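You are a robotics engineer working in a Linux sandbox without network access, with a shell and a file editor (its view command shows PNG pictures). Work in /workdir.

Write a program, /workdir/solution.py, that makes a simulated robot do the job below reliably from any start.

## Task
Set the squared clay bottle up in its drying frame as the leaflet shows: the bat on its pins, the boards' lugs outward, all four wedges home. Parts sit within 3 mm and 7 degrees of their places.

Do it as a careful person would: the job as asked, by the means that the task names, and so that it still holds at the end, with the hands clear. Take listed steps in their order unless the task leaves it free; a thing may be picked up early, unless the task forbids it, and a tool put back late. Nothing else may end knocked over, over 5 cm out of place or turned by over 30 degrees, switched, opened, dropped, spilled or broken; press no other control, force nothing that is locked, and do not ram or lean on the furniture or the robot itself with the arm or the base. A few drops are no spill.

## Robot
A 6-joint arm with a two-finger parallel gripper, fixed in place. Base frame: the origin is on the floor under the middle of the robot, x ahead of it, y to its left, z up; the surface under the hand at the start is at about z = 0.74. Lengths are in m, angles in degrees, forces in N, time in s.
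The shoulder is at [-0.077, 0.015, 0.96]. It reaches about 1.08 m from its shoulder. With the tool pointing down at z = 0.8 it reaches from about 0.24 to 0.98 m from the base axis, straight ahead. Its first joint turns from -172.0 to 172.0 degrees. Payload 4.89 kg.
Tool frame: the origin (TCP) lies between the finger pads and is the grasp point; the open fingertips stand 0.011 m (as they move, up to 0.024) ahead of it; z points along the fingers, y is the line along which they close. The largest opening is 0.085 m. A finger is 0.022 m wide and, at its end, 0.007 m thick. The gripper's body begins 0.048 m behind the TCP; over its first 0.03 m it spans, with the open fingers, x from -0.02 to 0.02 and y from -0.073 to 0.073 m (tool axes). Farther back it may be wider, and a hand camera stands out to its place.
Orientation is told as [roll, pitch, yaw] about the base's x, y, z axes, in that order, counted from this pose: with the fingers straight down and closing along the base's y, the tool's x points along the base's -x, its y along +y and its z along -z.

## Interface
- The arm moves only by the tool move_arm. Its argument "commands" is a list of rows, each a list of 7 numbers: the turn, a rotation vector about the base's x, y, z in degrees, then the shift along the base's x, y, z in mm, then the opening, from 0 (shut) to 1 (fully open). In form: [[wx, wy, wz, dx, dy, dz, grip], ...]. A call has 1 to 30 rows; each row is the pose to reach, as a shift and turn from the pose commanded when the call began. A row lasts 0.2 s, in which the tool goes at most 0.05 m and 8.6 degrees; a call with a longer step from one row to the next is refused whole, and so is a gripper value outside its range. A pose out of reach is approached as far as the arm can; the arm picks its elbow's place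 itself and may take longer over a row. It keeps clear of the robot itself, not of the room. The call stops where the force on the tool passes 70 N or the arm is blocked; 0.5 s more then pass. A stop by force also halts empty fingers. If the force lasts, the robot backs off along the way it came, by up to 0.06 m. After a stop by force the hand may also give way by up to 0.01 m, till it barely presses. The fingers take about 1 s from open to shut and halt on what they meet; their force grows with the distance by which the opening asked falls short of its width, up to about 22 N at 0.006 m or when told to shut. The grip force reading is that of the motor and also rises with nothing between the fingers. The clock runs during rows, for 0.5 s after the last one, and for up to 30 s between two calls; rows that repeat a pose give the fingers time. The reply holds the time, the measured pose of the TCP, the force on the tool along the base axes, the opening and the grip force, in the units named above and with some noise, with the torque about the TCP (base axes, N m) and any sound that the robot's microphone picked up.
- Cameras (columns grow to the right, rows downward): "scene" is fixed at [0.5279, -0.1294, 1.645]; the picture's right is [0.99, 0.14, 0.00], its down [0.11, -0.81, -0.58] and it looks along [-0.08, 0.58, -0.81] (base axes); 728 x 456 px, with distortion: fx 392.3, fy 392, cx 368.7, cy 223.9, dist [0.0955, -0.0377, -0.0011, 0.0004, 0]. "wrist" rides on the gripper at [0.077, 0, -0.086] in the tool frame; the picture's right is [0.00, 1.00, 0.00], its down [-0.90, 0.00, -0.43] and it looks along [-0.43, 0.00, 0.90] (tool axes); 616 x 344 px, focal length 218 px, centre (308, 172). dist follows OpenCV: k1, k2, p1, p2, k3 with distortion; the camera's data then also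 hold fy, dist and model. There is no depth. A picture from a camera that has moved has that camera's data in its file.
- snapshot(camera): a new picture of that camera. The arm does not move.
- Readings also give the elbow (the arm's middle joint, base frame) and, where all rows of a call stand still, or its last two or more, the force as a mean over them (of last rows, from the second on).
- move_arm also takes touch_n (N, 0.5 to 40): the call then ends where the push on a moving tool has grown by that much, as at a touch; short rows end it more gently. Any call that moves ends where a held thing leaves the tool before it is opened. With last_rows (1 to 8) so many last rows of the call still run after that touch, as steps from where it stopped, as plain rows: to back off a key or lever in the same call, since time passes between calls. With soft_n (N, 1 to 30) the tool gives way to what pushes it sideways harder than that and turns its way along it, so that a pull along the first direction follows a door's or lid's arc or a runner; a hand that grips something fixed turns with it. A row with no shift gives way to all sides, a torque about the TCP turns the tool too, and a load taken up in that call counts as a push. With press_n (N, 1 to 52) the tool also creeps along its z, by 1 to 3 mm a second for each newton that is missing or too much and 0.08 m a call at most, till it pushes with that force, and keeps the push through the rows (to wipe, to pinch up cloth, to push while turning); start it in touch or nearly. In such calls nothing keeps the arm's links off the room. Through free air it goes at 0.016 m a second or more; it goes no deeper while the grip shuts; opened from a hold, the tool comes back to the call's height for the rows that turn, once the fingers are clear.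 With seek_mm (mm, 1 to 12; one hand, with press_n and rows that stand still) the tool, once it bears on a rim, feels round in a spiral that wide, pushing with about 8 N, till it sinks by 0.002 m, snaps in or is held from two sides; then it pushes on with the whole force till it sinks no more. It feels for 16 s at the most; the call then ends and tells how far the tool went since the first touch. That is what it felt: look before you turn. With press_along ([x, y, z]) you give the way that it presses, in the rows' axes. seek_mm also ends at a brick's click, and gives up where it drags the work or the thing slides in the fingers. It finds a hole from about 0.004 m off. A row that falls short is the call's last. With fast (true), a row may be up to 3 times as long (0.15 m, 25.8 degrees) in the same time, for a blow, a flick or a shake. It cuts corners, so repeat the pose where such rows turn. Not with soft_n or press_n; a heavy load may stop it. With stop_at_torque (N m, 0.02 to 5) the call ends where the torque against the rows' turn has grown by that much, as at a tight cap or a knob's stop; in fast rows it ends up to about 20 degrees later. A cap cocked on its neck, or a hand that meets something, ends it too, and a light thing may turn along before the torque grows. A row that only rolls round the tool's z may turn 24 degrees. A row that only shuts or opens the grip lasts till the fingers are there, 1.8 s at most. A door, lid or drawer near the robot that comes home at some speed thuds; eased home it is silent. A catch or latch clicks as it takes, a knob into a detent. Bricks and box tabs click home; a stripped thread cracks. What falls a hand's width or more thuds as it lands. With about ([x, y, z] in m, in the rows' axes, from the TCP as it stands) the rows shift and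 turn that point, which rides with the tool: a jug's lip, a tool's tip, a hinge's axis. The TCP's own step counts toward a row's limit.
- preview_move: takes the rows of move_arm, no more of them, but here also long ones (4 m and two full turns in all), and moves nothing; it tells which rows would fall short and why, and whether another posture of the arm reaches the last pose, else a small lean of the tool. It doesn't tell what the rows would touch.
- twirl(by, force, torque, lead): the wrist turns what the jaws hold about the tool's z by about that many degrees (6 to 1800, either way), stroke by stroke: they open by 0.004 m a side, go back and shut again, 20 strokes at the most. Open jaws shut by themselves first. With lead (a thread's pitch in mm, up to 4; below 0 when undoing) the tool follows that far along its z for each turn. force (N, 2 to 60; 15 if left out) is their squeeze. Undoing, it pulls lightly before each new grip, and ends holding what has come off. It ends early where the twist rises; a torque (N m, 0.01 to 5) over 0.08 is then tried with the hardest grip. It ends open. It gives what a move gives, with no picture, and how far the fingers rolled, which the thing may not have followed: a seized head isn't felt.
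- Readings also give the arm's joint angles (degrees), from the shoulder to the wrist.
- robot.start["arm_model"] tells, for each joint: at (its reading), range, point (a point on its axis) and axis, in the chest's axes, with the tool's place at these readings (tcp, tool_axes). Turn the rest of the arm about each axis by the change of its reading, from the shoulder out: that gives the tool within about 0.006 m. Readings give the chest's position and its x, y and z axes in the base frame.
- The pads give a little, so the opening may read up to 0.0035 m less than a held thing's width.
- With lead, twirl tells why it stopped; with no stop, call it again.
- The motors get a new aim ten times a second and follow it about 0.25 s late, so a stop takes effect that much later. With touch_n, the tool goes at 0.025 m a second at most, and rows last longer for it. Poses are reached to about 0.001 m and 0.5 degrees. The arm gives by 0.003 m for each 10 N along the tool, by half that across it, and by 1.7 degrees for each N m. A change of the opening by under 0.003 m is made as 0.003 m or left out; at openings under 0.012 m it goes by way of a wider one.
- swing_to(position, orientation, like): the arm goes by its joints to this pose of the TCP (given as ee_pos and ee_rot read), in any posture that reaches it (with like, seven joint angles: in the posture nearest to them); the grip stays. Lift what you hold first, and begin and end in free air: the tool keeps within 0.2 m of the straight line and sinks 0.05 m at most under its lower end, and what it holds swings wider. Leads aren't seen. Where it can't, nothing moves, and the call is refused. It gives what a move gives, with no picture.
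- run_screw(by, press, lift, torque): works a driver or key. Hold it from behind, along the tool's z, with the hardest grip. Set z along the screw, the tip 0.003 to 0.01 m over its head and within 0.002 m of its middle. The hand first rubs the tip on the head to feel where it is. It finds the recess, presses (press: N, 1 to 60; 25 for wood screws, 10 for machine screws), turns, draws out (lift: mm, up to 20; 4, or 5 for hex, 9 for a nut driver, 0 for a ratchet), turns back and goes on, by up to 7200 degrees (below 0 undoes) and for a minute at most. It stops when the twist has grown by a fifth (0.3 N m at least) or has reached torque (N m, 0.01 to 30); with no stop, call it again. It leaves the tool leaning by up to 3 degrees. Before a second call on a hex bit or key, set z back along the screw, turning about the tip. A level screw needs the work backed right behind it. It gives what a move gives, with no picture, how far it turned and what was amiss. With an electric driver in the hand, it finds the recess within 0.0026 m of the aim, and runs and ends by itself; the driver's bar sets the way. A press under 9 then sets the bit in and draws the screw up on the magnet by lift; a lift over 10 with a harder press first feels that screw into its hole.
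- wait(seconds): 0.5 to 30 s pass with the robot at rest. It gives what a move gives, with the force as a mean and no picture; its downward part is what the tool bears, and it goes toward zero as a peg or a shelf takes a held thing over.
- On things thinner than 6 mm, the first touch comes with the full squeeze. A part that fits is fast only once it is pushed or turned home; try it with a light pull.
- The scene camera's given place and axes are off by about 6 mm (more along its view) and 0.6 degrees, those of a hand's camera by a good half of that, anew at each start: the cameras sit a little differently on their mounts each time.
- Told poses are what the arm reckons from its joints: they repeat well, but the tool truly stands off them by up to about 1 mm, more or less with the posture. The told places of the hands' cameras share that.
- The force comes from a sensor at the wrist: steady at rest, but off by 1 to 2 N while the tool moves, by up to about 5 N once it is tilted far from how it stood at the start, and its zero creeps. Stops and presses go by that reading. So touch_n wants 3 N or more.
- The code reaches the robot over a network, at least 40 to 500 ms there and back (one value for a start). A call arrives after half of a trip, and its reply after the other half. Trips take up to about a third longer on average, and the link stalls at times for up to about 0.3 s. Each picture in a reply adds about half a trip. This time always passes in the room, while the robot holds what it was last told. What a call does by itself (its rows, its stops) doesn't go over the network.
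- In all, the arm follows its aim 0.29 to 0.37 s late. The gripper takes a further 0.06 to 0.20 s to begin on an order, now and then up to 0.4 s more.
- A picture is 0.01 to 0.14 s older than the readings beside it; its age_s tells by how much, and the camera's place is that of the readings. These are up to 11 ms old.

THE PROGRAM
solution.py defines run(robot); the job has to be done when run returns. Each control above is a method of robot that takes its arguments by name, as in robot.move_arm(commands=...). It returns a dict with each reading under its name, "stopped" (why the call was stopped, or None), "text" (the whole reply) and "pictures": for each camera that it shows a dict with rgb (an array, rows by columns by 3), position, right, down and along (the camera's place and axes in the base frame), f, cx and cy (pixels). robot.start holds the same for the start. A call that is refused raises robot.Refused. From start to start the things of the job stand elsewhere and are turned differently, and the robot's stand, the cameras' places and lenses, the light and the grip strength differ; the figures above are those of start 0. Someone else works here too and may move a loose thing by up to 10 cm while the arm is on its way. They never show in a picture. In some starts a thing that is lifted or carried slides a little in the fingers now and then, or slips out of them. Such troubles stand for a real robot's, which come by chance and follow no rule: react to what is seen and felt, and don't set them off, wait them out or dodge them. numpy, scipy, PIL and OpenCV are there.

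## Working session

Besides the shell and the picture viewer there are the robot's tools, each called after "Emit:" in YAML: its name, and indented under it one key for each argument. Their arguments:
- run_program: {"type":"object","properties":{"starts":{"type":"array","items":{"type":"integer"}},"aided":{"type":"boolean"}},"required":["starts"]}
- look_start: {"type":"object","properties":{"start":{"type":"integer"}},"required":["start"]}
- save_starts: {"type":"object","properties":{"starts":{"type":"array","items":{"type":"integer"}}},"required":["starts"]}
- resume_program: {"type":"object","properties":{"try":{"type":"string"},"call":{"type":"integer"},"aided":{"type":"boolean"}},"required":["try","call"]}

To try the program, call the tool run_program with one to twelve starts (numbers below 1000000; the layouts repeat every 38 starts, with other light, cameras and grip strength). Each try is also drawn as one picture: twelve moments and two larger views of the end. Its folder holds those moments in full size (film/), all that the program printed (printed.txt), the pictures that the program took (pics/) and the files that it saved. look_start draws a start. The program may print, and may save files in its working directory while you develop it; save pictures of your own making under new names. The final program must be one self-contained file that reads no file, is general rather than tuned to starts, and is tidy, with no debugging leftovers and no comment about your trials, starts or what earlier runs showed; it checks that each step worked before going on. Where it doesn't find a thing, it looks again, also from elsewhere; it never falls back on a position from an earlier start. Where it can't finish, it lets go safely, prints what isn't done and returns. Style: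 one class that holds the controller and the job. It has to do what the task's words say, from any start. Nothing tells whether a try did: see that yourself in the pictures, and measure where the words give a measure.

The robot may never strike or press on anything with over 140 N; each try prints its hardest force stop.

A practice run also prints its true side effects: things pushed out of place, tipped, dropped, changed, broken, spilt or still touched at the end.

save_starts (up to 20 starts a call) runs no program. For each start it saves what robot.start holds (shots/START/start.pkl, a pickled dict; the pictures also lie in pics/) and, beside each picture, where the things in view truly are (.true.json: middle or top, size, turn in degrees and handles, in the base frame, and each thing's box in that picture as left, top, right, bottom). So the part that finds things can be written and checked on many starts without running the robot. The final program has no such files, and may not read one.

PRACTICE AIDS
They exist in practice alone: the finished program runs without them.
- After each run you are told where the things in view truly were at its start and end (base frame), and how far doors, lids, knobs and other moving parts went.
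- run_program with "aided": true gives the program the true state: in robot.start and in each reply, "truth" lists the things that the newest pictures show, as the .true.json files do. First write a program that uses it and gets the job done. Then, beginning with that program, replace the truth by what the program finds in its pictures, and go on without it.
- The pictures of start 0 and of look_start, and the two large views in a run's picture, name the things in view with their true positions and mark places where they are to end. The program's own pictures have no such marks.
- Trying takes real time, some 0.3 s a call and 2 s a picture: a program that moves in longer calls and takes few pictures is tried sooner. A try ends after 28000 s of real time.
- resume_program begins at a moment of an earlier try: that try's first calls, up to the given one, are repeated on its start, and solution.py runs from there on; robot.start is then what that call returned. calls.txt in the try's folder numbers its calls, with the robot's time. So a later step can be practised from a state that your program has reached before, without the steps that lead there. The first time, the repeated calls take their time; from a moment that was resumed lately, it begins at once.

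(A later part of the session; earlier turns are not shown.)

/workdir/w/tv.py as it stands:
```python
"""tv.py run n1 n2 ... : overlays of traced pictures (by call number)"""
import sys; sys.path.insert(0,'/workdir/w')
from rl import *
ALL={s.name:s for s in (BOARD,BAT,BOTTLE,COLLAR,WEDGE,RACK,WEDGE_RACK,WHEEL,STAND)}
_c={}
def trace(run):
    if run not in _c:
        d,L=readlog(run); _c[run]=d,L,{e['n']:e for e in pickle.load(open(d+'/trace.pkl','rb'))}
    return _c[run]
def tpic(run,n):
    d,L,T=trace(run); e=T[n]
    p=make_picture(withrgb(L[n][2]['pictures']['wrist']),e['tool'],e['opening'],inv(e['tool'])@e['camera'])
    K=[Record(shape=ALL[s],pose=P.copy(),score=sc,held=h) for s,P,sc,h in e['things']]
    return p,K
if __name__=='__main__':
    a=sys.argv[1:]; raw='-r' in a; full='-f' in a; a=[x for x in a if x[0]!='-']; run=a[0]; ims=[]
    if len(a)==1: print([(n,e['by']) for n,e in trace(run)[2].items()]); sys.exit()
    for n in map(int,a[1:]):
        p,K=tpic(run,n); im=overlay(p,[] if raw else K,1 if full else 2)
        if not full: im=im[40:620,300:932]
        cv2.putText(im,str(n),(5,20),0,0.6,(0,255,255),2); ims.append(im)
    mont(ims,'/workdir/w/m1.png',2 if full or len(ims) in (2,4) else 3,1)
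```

```bash
cd /workdir; cat src/e_plan.py; cat dev/trace.py; cat build.py
```

```text
# ---------------------------------------------------------------- room to move

FAR, TALLEST, ARM_RADIUS = 40.0, 290.0, 56.0


def gaps(points, things, room=None, reach=FAR):
    """Distances of points from the nearest thing and, given a room, from what stands round the bare table."""
    flat = points.reshape(-1, 3)
    least = np.full(len(flat), reach)
    low = np.flatnonzero(flat[:, 2] < TABLE + TALLEST + reach)
    spots = flat[low]
    if room is not None:
        height = spots[:, 2] - TABLE
        aside = look_up(room, room.clear, spots) + 10 + 0.25 * height
        least[low] = np.minimum(reach, np.maximum(aside, height - TALLEST))
    squares = np.einsum("ij,ij->i", spots, spots)
    for thing in things:
        shape, centre = thing.shape, middle(thing)
        near = np.flatnonzero(squares - spots @ (2 * centre) < (shape.radius + reach) ** 2 - centre @ centre)
        if len(near):
            local = (spots[near] - thing.pose[:3, 3]) @ thing.pose[:3, :3]
            boxed = (np.abs(local - shape.middle) < shape.high - shape.middle + reach).all(1)
            index = low[near[boxed]]
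            least[index] = np.minimum(least[index], depth_in(shape, local[boxed]))
    return least.reshape(points.shape[:-1])


def leeway(tools, opening, things, room, load=None):
    """For each tool pose: the joints' slack, the gap to all around, and the height above the table.
    load holds the points of a carried thing, in the tool's frame."""
    tools = np.asarray(tools)
    arm = posture(tools)
    found = Record(slack=arm.slack.reshape(tools.shape[:-2]), gap=np.full(tools.shape[:-2], -FAR),
                   height=np.zeros(tools.shape[:-2]))
    reached = found.slack > 0
    if reached.any():
        skin = hand_points(round(opening))
        points = placed(tools[reached], skin if load is None else np.concatenate([skin, load]))
        spine = arm.spine[reached.ravel()]
        arm_gap = np.minimum(gaps(spine, things, room, FAR + ARM_RADIUS), spine[..., 2] - TABLE).min(1) - ARM_RADIUS
        found.gap[reached] = np.minimum(gaps(points, things, room).min(1), arm_gap)
        found.height[reached] = points[..., 2].min(1) - TABLE
    return found


def skin_of(shape, pose):
    return placed(pose, shape.points[:260])


def raised(tool, z):
    """The tool at this height, drawn in or pushed out as far as the arm's reach asks."""
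    radii = norm(tool[:2, 3]) + np.array(sorted(range(-290, 200, 10), key=abs))
    poses = [frame(tool[:3, :3], polar(radius, bearing(tool[:2, 3]), z)) for radius in radii]
    return poses[int(np.argmax(posture(poses).slack > min(4, posture(tool).slack[0] - 0.5)))]


def route(start, end, measure, margin, floor=0.0):
    """The lowest way up, round the base and down that keeps the margin; failing that, the widest; or None."""
    def widths(poses):
        found = measure(poses)
        return np.minimum(found.gap, found.height)

    at_ends = np.minimum(widths([start, end]) - 2, margin)
    best, best_spare = None, 3.0 - margin
    for rise, bow in product((0, 20, 45, 75, 110, 160, 220), (0, -90, 90)):
        top = max(start[2, 3], end[2, 3], floor) + rise
        up, over = raised(start, top), raised(end, top)
        legs = line(start, up, 12), arc(up, over, bow), line(over, end, 12)
        path = [pose for leg in legs for pose in leg]
        needed = np.repeat([at_ends[0], margin, at_ends[1]], [len(leg) for leg in legs])
        found = widths(path)
        spare = np.where(found > np.minimum(needed, 3.0), found - needed, -np.inf).min()
        if spare >= 0:
            return path
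        if spare > best_spare:
            best, best_spare = path, spare
    return best


# ---------------------------------------------------------------- grasps and places

HOVER, LIFT, SKIM = 50.0, 45.0, 4.0
PRESS_SPOTS = {"board": [(0, 0, 58), (0, 0, 96), (0, 0, 22), (0, 0, 106), (0, 0, 8), (21, 0, 58), (-21, 0, 58)],
               "wedge": [(0, 6, 9), (0, 6, 16), (10, 6, 9), (-10, 6, 9), (0, 2, -9), (0, 1, -22)]}
FLOOR = Record(shape=None, pose=shift())


def grasps(tips, along, closing, width, opening, cost=0.0, roll=0.0):
    """A grasp with the camera on either side: the fingers come along one way, till their middle is at tips."""
    along, closing = np.array(along, float), np.array(closing, float)
    tool = frame(np.stack([np.cross(closing, along), closing, along], 1), tips) @ turn(x=roll)
    return [Record(tool=tool @ turn(z=side) @ shift(z=-fingertip(width)), width=width, opening=opening, cost=cost)
            for side in (0, 180)]


def upright_grasps(tips, width, opening, turns):
    """Grasps from straight above that close along x, and their copies turned about the thing's z."""
    return [grasp for spin in (turn(z=angle) for angle in turns)
            for grasp in grasps(spin[:3, :3] @ tips, -UP, spin[:3, 0], width, opening)]


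def horn_grasps():
    """The collar by one of its horns, for choice with the camera over the collar."""
    found = [grasp for end in (1, -1) for grasp in upright_grasps((46.6, 67 * end, 2.5), 13.8, 25.0, range(0, 360, 90))]
    for grasp in found:
        grasp.cost = 0.7 * (grasp.tool[:2, 0] @ grasp.tool[:2, 3] > 0)
    return found


def top_grasps():
    """A standing board by its edges, with the hand to the lugs' side."""
    return [grasp for bite, lean, offset in product((22, 16), (0, 9, 18), (8.0, 4.0)) for grasp in grasps(
        (0, offset, BOARD_HEIGHT - bite), turn(x=-lean)[:3, :3] @ -UP, (1, 0, 0), BOARD_WIDTH, 64.0,
        0.03 * lean + 0.1 * (22 - bite) + 0.05 * offset)]


def side_grasps(shape, centre, size, spots, bites, rolls=(0,)):
    """Grasps of a slab of this width and thickness round the centre's z axis, by its edges, from either face, with the
    hand leaning towards its top or its foot. The best spot along it and the best bite come first."""
    found = []
    for face, lean, spot, bite, roll in product((1, -1), (55, 45, 35, 25, 12, 0, -20, -40), spots, bites, rolls):
        sine, cosine = np.sin(np.radians(lean)), np.cos(np.radians(lean))
        tips = (0, face * (bite - size[1] / 2 - 11 * abs(sine)), spot)
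        cost = 0.012 * abs(lean - 42) + 0.012 * abs(spot - spots[0]) + 0.09 * (bites[0] - bite) + 0.25 * abs(roll)
        found += grasps(tips, (0, face * cosine, -sine), (1, 0, 0), size[0], size[0] + 10, cost, roll)
    for grasp in found:
        grasp.tool = centre @ grasp.tool
    body, hand = [Record(shape=shape, pose=shift())], hand_points(round(size[0] + 10))
    return [grasp for grasp in found if gaps(placed(grasp.tool, hand), body, reach=5.0).min() > 1.5]


# The grasps with which things go to their places, and sets of those with which they can be stood up.
BAT.grasps = upright_grasps((0, 0, -6), 56.9, 60.5, [0])
BOTTLE.grasps = upright_grasps((0, 0, 124), 32.0, 52.0, range(0, 180, 30))
COLLAR.grasps = horn_grasps()
WEDGE.grasps = [grasp for lean in (0, 12, 24) for grasp in grasps(
    (0, 13.0, 4), turn(x=-lean)[:3, :3] @ -UP, (1, 0, 0), 28.0, 39.0, 0.1 * lean)]
BOARD.grasps = top_grasps()
BAT.other_grasps = COLLAR.other_grasps = []
BOARD.other_grasps = [side_grasps(BOARD, shift(), (BOARD_WIDTH, 10), (86, 72, 100, 56, 38, 22), (15, 11, 8), (0, 7, -7)),
                      side_grasps(BOARD, turn(z=90), (10, BOARD_WIDTH), (66, 52, 104), (30, 22))]
WEDGE.other_grasps = [side_grasps(WEDGE, shift(y=6.3), (28, 12.6), (6, 10, 14), (16, 10.8, 9)),
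                      side_grasps(WEDGE, shift(y=6.3) @ turn(z=90), (12.6, 28), (6, 10, 14), (24, 18))]
BOTTLE.other_grasps = [side_grasps(BOTTLE, shift(), (56, 56), (60, 45), (42, 34))]


def place(anchor, pose, way, cost=0.0):
    """Where a thing is to go, in the anchor's frame, and the shifts from there at which it pauses on its way in.
    The camera has the best view from the side that the thing comes from."""
    return Record(anchor=anchor, pose=pose, way=[shift(*offset) @ pose for offset in way], cost=cost,
                  side=unit(np.array(way[0]) * [1.0, 1.0, 0.0]))


def tightness(found):
    """The cost of small gaps and of joints near their limits, along the last axis of what leeway() gives."""
    gap, slack = found.gap.min(-1), found.slack.min(-1)
    cost = 12 / np.maximum(gap, 0.1) + 3 / (np.maximum(slack, 0) + 1)
    return np.where((gap > 1.5) & (found.height.min(-1) > 1.2), cost, np.inf)


def placing_costs(tool, opening, places, things, room):
    """The cost of each place, for a hand that holds the thing at this tool pose in its frame."""
    ways = [[spot.way[0], spot.way[-1], spot.way[-1] if spot.anchor is FLOOR else spot.pose] for spot in places]
    ways = [[spot.anchor.pose @ pose @ tool for pose in way] for spot, way in zip(places, ways)]
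    ways = [way + [way[-1] @ shift(z=-back) for back in (20, HOVER)] for way in ways]
    costs = [spot.cost + norm(spot.side) - (spot.pose @ tool)[:3, 0] @ spot.side for spot in places]
    return tightness(leeway(ways, opening, things, room)) + costs


def way_out(thing, others):
    """Shifts that take a thing away: straight up, or first out from under whatever is over it. None if neither."""
    points = placed(thing.pose, thing.shape.points[:600])
    over = [other for other in others if other.shape.name in ("wheel", "board", "bottle")]
    allowed = min(gaps(points, over).min() - 1.0, 1.0)
    for reach in (0, 25, 50, 80):
        slides = [polar(reach, azimuth, 3.0) for azimuth in range(0, 360 if reach else 1, 30)]
        ways = [[slide * share for share in (0.2, 0.5, 1)] + [slide + z * UP for z in range(4, 45, 6)] for slide in slides]
        widths = gaps(points + np.array(ways)[:, :, None], over).min((1, 2))
        if widths.max() > allowed:
            slide = slides[widths.argmax()]
            return [slide, slide + LIFT * UP] if reach else [LIFT * UP]
    return None


def choose(thing, options, places, things, room):
    """The cheapest grasp and place that the hand has room for, or None."""
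    others = [other for other in things if other is not thing]
    out = way_out(thing, others)
    if out is None or not places:
        return None
    tools = thing.pose @ np.array([grasp.tool for grasp in options])
    possible = np.flatnonzero((tools[:, 2, 2] < -0.3) & (posture(tools).slack > 0))
    costs = np.array([grasp.cost for grasp in options])
    best = None
    for batch in np.array_split(possible[np.argsort(costs[possible])], len(possible) // 60 + 1):
        if len(batch) == 0 or (best and costs[batch].min() > best.cost):
            break
        ways = [[tool @ shift(z=-back) for back in (0, 10, 25, HOVER)] + [shift(*step) @ tool for step in out]
                for tool in tools[batch]]
        taking = costs[batch] + tightness(leeway(ways, options[0].opening, others, room)) + 3.0 * (len(out) - 1)
        for cost, index in sorted(zip(taking, batch)):
            if cost >= (best.cost if best else np.inf):
                break
            totals = cost + placing_costs(options[index].tool, options[index].opening, places, others, room)
            if totals.min() < (best.cost if best else np.inf):
                best = Record(thing=thing, grasp=options[index], places=places, out=out, cost=totals.min())
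    return best


def rack_places(shape, things):
    """The free slots of the rack for things of this shape."""
    places = []
    for rack in things:
        if rack.shape is RACK and shape is BOARD:
            places += [place(rack, shift(0, y, RACK_FLOOR) @ turn(z=way), [(0, 0, 45), (0, 0, 22.5)])
                       for y in RACK_SLOTS for way in (0, 180)]
        if rack.shape is WEDGE_RACK and shape is WEDGE:
            places += [place(rack, shift(0, y + 3.15, WEDGE_RACK_HEIGHT + 4) @ turn(z=90 - 90 * way) @ shift(y=-2.85),
                             [(0, 0, 58), (0, 1.8 * way, 34)]) for y in WEDGE_SLOTS for way in (1, -1)]
    return [spot for spot in places if gaps(skin_of(shape, spot.anchor.pose @ spot.pose),
                                            [thing for thing in things if thing is not spot.anchor]).min() > 8]


def awkwardness(shape, poses, things, room):
    """How tight it would be to take a thing up from each of these poses, by one of its best grasps."""
    best = [grasp for options in [shape.grasps, *shape.other_grasps] for grasp in sorted(options, key=lambda g: g.cost)[:8]]
    tools = np.array(poses)[:, None] @ np.array([grasp.tool for grasp in best])
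    costs, downward = np.full(tools.shape[:2], 12.0), tools[..., 2, 2] < -0.5
    if downward.any():
        found = leeway(np.stack([tools[downward], tools[downward] @ shift(z=-HOVER)], 1), best[-1].opening, things, room)
        found.height[:] = FAR
        costs[downward] = np.minimum(tightness(found), 12.0)
    return costs.min(1)


def table_places(shape, things, room, near):
    """Free spots of the table that are easy to reach. A lying thing is turned with its top towards the robot."""
    spots = np.array([polar(radius, bearing(near) + aside, TABLE + 8) for radius in range(450, 800, 45)
                      for aside in range(-60, 61, 4)])
    spare = np.minimum(gaps(spots, things, reach=220.0), look_up(room, room.inside, spots) - 30) - shape.radius
    costs = norm(spots - near, axis=1) / 200 + 120 / np.clip(spare + 20, 1, 140)
    places = []
    for _ in range(4):
        spot, cost = spots[costs.argmin()], costs.min()
        if spare[costs.argmin()] > 5:
            for (rank, bed), heading in product(enumerate(shape.put_downs), (0, 50, -50, 100, -100, 155, -155)):
                pose = turn(z=bearing(spot) + 180 + heading - bearing(bed[:, 2])) @ bed
                pose = shift(*(spot - placed(pose, shape.middle[None])[0])[:2]) @ pose
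                places.append(place(FLOOR, pose, [(0, 0, 28), (0, 0, 6)], cost + rank / 2 + abs(heading) / 100 - 1))
        costs[norm(spots - spot, axis=1) < 110] = np.inf
    for spot, cost in zip(places, awkwardness(shape, [spot.pose for spot in places], things, room) if places else []):
        spot.cost += cost
    return places


def pressing_tools(thing):
    """Tool poses whose shut fingertips lie on top of a thing; those near its middle and the upright ones first."""
    tips = np.array([[-11.0, 0, fingertip(0)], [11.0, 0, fingertip(0)]])
    turned = np.array([turn(z=heading) @ turn(y=-lean) @ DOWN @ turn(z=side) for lean, heading, side in product(
        (0, 15, 30, 42, 52, 62, 72), range(0, 360, 20), (0, 180))])
    ends = placed(turned, tips)
    lower = np.where(np.abs(turned[:, 2, :1]) < 0.01, ends.mean(1), ends[np.arange(len(ends)), ends[..., 2].argmin(1)])
    tools = []
    for spot in placed(thing.pose, np.array(PRESS_SPOTS.get(thing.shape.name, [thing.shape.middle]), float)):
        column = spot + np.arange(60, -15, -0.25)[:, None] * UP
        tools.append(turned.copy())
        tools[-1][:, :3, 3] = column[(gaps(column, [thing]) < 0).argmax()] - lower
    return np.concatenate(tools)


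def drag_plan(thing, things, room):
    """How shut fingers, pressed on a thing's top, can draw it to where there is more room; None if they can't."""
    others = [other for other in things if other is not thing]
    points = placed(thing.pose, thing.shape.points[:600])
    allowed = min(gaps(points, others).min() - 1.0, 4.0)
    if thing.pose[2, 2] > 0.7 or allowed < -8:
        return None

    ways = np.array([0 * UP] + [polar(reach, azimuth, 0.0) for reach in (40, 80, 120, 170, 230) for azimuth in range(0, 360, 20)])
    ends = points + ways[:, None]
    spare = np.minimum(gaps(ends, others, reach=120.0), look_up(room, room.inside, ends) - 20).min(1)
    overreach = np.maximum(0.0, norm((middle(thing) + ways - SHOULDER)[:, :2], axis=1) - 880)
    awkward = awkwardness(thing.shape, [shift(*way) @ thing.pose for way in ways], others, room)
    merits = spare - overreach - 0.1 * norm(ways, axis=1) - 4 * awkward
    ways = [ways[index] for index in np.argsort(-merits) if merits[index] > merits[0] + 5
            and gaps(points + np.linspace(0.05, 1, 20)[:, None, None] * ways[index], others).min() > allowed]
    tools = pressing_tools(thing)
    entries = [shift(z=rise) @ tools @ shift(z=-back) for rise, back in ((0, 0), (SKIM, 0), (SKIM, 20), (SKIM, HOVER))]
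    tools = tools[tightness(leeway(np.stack(entries, 1), 0, others, room)) < np.inf][:40]
    for way in ways if len(tools) else []:
        steps = [shift(*share * way) @ tools for share in (0, 0.15, 0.3, 0.5, 0.75, 1)]
        steps.append(shift(z=SKIM) @ steps[-1] @ shift(z=-HOVER))
        costs = tightness(leeway(np.stack(steps, 1), 0, others, room)) + np.arange(len(tools)) * 0.02
        if costs.min() < np.inf:
            return Record(thing=thing, tool=tools[costs.argmin()], way=way)
    return None
import traceback as _tb
_F=open('trace.txt','w'); _J=Record(job=None,pics=[],robot=None,truth={},t0=0)
def _p(*a): print('[%d t%.0f]'%(_J.robot.n,_J.robot.last.get('t',0) if 't' in _J.robot.last else _J.t0),*a,flush=True,file=_F)
def _pose(T): return '(%.1f %.1f %.1f | %s)'%(*T[:3,3],' '.join('%.1f'%v for v in Rotation.from_matrix(T[:3,:3]).as_rotvec(degrees=True)))
def _rel(A,B):
    return _pose(inv(A)@B)
def _state(job): return [(t.shape.name,t.pose.copy(),getattr(t,'score',0),t is job.held) for t in job.things]
def _wrap(name,after=None,before=None):
    if not hasattr(Job,name): return
    f=getattr(Job,name)
    def g(self,*a,**k):
        c=before(self,*a,**k) if before else None
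        try: r=f(self,*a,**k)
        finally:
            for p in _J.pics[::-1][:14]:
                if name not in('snap','read','send','follow','feel') and p['open']:
                    p['by']=name; p['open']=name in('look','fit_hold','confirm','lose')
                    if 'picture' in p: p['tool'],p['camera']=p['picture'].tool,p['picture'].camera
                    p['things']=[(n,p['tool']@self.grip.hold if h else T,sc,h) for n,T,sc,h in _state(self)]
                    if not p['open']: p.pop('picture',None)
        if after: after(self,r,c,*a,**k)
        return r
    setattr(Job,name,g)
def _snap(s,r,c):
    _J.pics.append(dict(n=_J.robot.n,picture=r,open=True,things=_state(s),by='',tool=r.tool,camera=r.camera,opening=r.opening))
def _read(s,r,c,reply): _J.t0=reply['t']
_wrap('snap',_snap); _wrap('read',_read)
def _th(t): return '%s%s %.2f L%.0f t%.0f%s'%(t.shape.name,middle(t).round().astype(int).tolist(),getattr(t,'score',0),getattr(t,'lead',0),np.degrees(np.arccos(np.clip(t.pose[2,2],-1,1))),'' if getattr(t,'level',1) else '~')
_wrap('advance',before=lambda s,st:_p('=====',st.name))
_wrap('add_missing',lambda s,r,c,*a:_p('found',', '.join(_th(t) for t in s.things if not among(t,c)),'| missing',[(a.name,n) for a,n in s.missing()]),lambda s,*a:list(s.things))
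_wrap('refit',lambda s,r,c,t,*a,**k:_p('refit',r,_th(t),'moved',_rel(c,t.pose)),lambda s,t,*a,**k:t.pose.copy())
def _hm(s,r,c,t,p):
    tr=Record(shape=t.shape,pose=t.pose); O=[o for o in s.things if o is not t]; fit(tr,[p],O,SEATED,reaches=(3,1.5))
    _p('  there %.2f n%d'%agreement(tr,[p],O),'of %.2f'%t.score,'!! MOVED' if r else '')
_wrap('has_moved',_hm)
_wrap('inspect'); _wrap('set_opening'); _wrap('notice_moves')
_wrap('lose',before=lambda s,t,*a:_p('!! lose',_th(t)))
_wrap('search',before=lambda s:_p('!! search',s.last_seen.round()))
_wrap('set_aside',before=lambda s,*a:_p('!! set aside',*a))
_wrap('take',before=lambda s,plan,*a:_p('take',plan.thing.shape.name,'cost %.1f'%plan.cost,'to',getattr(plan.places[0].anchor.shape,'name','!! table'),'grasp',_pose(plan.grasp.tool),'out',len(plan.out)))
def _tip(s,a,b):
    d=inv(shift(z=12))@b@inv(a)@shift(z=12); return _pose(d)
def _mh(s,r,c,spot):
    same,slid=_J.fits[-2:]; ch=apart(same.pose,s.held.pose)[1]>1e-6
    _p('  hold same %.2f slid %.2f'%(same.score,slid.score),_rel(same.pose,slid.pose),'chg',_rel(c,s.grip.hold),'w%.1f'%s.width,('!! SLID' if apart(same.pose,slid.pose)[1]>1.3 else 'slid') if ch else ''); _J.fits=[]
_J.fits=[]
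_wrap('fit_hold',lambda s,r,c,*a:_J.fits.append(r))
_wrap('measure_hold',_mh,lambda s,*a:s.grip.hold.copy())
_wrap('edges_kept',lambda s,r,c,p:_p('  kept %.2f of %d'%(r,np.isfinite(s.grip.edges).sum()),'!!' if r<.5 else ''))
_wrap('check_anchor',lambda s,r,c,a,p:_p('  anchor %.2f n%d'%agreement(a,[p],s.things),'%.1fd/%.1f'%apart(c,a.pose),'!!') if a.shape and a.shape is not WHEEL and (apart(c,a.pose)[1]>1.2 or agreement(a,[p],s.things)[0]<.35) else None,lambda s,a,p:a.pose.copy())
_wrap('insert',lambda s,r,c,spot,h:_p('  insert',getattr(spot.anchor.shape,'name','floor'),len(h),r,'short %.1f'%s.short_of(spot),'' if r else '!!'))
_wrap('drag',lambda s,r,c,p:_p('!! dragged',s.tool[:3,3].round(),s.force),lambda s,p:_p('!! drag',_th(p.thing),p.way.round(),_pose(p.tool)))
_wrap('move_away',before=lambda s,t:_p('!! move away',_th(t)))
_wrap('make_room',before=lambda s,t:_p('!! make room',_th(t)))
def _feel(s,r,c,poses,*a,**k):
    d=apart(poses[-1],s.tool)[1]
    if not r and (d>5.5 or a): _p('  feel',a,'left %.1f'%d,'!!' if d>6.5 else '')
_wrap('feel',_feel)
def _cf(s,r,c,t,st,P):
    a,d=s.misses(t,st); _p('confirm',st.name,'%.1fd/%.1f s%.2f'%(a,d,t.score),'' if t.level else '!! RIVAL','!!' if a>4 or d>2.2 else '')
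_wrap('confirm',_cf)
_print=print
def print(*a,**k):
    if 'file' in k: _print(*a,**k)
    else: _p('!! say',*a); _print(*a)
_run=run
def run(robot):
    _J.robot=robot=_Logged(robot); t=_time.time()
    try: _run(robot)
    except Exception as e: _p(_tb.format_exc()[-1500:]); print(repr(e))
    finally:
        _p('end; real %.0f s, cpu %.0f s, pictures %d, MB %d'%(_time.time()-t,_time.process_time(),len(_J.pics),__import__('resource').getrusage(0).ru_maxrss//1024)); robot.save()
        if type(robot.r).__name__!='Replay':
            with open('trace.pkl','wb') as f: _pickle.dump([{k:p[k] for k in('n','by','things','tool','camera','opening')} for p in _J.pics],f)
import sys,glob
parts=sorted(glob.glob('/workdir/src/[a-y]_*.py'))
s=''.join(open(p).read() for p in parts)
open('/workdir/w/sol.py','w').write(s)
for tail in sys.argv[1:]: s+='\n\n'+open(f'/workdir/dev/{tail}.py').read()
open('/workdir/solution.py','w').write(s); print(len(s.splitlines()),'lines')
```

```bash
cd /workdir; for r in 024_start26 024_start7; do (timeout 560 python w/cases.py $r 2>&1 | tail -2) & done; wait; grep -n -B3 -A12 "SLID" runs/024_start26/trace.txt | cut -c1-170 | head -120
```

```text
The drying frame is set up.
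024_start7 17
The drying frame is set up.
024_start26 23
69-[241 t549] take board cost 10.6 to !! table grasp (0.0 -12.5 79.2 | -54.3 -54.3 -77.6) out 1
70-[245 t560]   there 0.79 n156 of 0.74 
71-[247 t565]   there 0.78 n112 of 0.74 
72:[257 t584]   hold same 0.55 slid 0.71 (0.6 -6.7 0.1 | -4.2 -0.3 -1.2) chg (-0.1 -6.7 0.2 | -4.3 0.3 -1.4) w54.0 !! SLID
73-[259 t588]   kept 0.92 of 57 
74-[261 t592]   insert floor 1 True short 0.6 
75-[263 t595] ===== board 4
76-[268 t606] refit True board[675, 10, 746] 0.72 L173 t84 moved (-0.5 0.0 -0.2 | 0.0 0.3 -0.0)
77-[268 t606] take board cost 4.9 to board rack grasp (0.0 -11.8 100.1 | -100.8 -100.8 -41.8) out 1
78-[271 t613]   there 0.76 n185 of 0.72 
79-[273 t618]   there 0.66 n136 of 0.72 
80:[283 t636]   hold same 0.57 slid 0.67 (-0.0 14.1 -5.5 | 6.6 0.0 -0.1) chg (-0.4 14.3 -5.5 | 6.7 0.2 -0.0) w54.0 !! SLID
81-[285 t640]   kept 1.00 of 91 
82-[287 t645]   feel () left 15.5 !!
83-[288 t647]   insert board rack 1 False short 53.4 !!
84-[294 t654]   hold same 0.67 slid 0.67 (-0.1 -0.0 0.3 | 0.0 0.1 0.0) chg (-0.1 0.0 0.0 | 0.0 0.1 -0.0) w54.0 
85-[296 t657]   kept 0.99 of 93 
86-[298 t662]   feel () left 15.6 !!
87-[300 t669]   feel () left 15.7 !!
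88-[302 t675]   feel () left 15.9 !!
89-[303 t676]   insert board rack 3 False short 52.4 !!
90-[309 t683]   hold same 0.66 slid 0.65 (-0.0 0.0 0.3 | 0.0 0.0 -0.0) chg (-0.0 0.0 0.0 | 0.0 0.0 0.1) w54.0 
91-[311 t687]   kept 0.99 of 92 
92-[313 t692]   feel () left 15.6 !!
--
105-[343 t774] take board cost 7.2 to board rack grasp (0.0 -18.8 70.1 | -100.8 100.8 41.8) out 1
106-[348 t788]   there 0.72 n156 of 0.70 
107-[350 t793]   there 0.73 n126 of 0.70 
108:[360 t811]   hold same 0.33 slid 0.41 (0.0 6.1 -4.0 | 9.5 0.0 0.1) chg (-0.6 6.1 -4.1 | 9.5 0.5 0.0) w54.0 !! SLID
109-[362 t816]   kept 0.66 of 70 
110-[364 t821]   feel () left 17.4 !!
111-[365 t822]   insert board rack 1 False short 52.7 !!
112-[371 t828]   hold same 0.53 slid 0.54 (-0.0 0.2 0.0 | 3.7 0.0 0.0) chg (0.1 -0.1 -0.0 | -0.0 -0.1 0.1) w54.0 
113-[373 t832]   kept 0.88 of 78 
114-[375 t837]   feel () left 17.0 !!
115-[377 t843]   feel () left 16.8 !!
116-[379 t849]   feel () left 17.6 !!
117-[380 t851]   insert board rack 3 False short 52.5 !!
118-[386 t857]   hold same 0.51 slid 0.54 (-0.0 -0.7 0.6 | 2.7 0.0 0.1) chg (0.0 -0.1 -0.0 | -0.0 0.0 -0.2) w54.0 
119-[388 t861]   kept 0.82 of 76 
120-[390 t866]   feel () left 17.0 !!
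--
141-[435 t982] take board cost 14.6 to !! table grasp (0.0 -12.3 43.2 | -39.0 -39.0 -83.7) out 1
142-[438 t990]   there 0.33 n120 of 0.36 
143-[440 t995]   there 0.48 n67 of 0.36 
144:[450 t1011]   hold same 0.44 slid 0.56 (-0.3 5.0 1.2 | 3.9 0.2 0.7) chg (-0.9 4.9 1.3 | 3.9 0.9 0.5) w55.2 !! SLID
145-[452 t1015]   kept 0.98 of 50 
146-[454 t1019]   feel () left 6.6 !!
147-[454 t1019]   insert floor 1 True short 2.8 
148-[456 t1022] ===== board 4
149-[461 t1034] refit True board[576, 103, 746] 0.71 L127 t84 moved (2.1 0.1 -0.1 | 0.0 0.1 -0.0)
150-[461 t1034] take board cost 5.1 to board rack grasp (0.0 -12.6 97.4 | -94.2 -94.2 -49.0) out 1
151-[464 t1040]   there 0.85 n162 of 0.71 
152-[466 t1046]   there 0.76 n155 of 0.71 
153-[476 t1064]   hold same 0.65 slid 0.66 (0.1 0.1 0.1 | 0.0 -0.0 -0.0) chg (-0.4 0.1 0.1 | 0.0 0.2 0.2) w54.0 
154-[478 t1067]   kept 0.93 of 95 
155-[480 t1074]   insert board rack 1 True short 0.3 
156-[482 t1078] ===== board 4
```

```bash
cd /workdir; SC=4 python w/cv.py 024_start26 283r 283p 283 360r 360p 360
```

```text
(no output)
```

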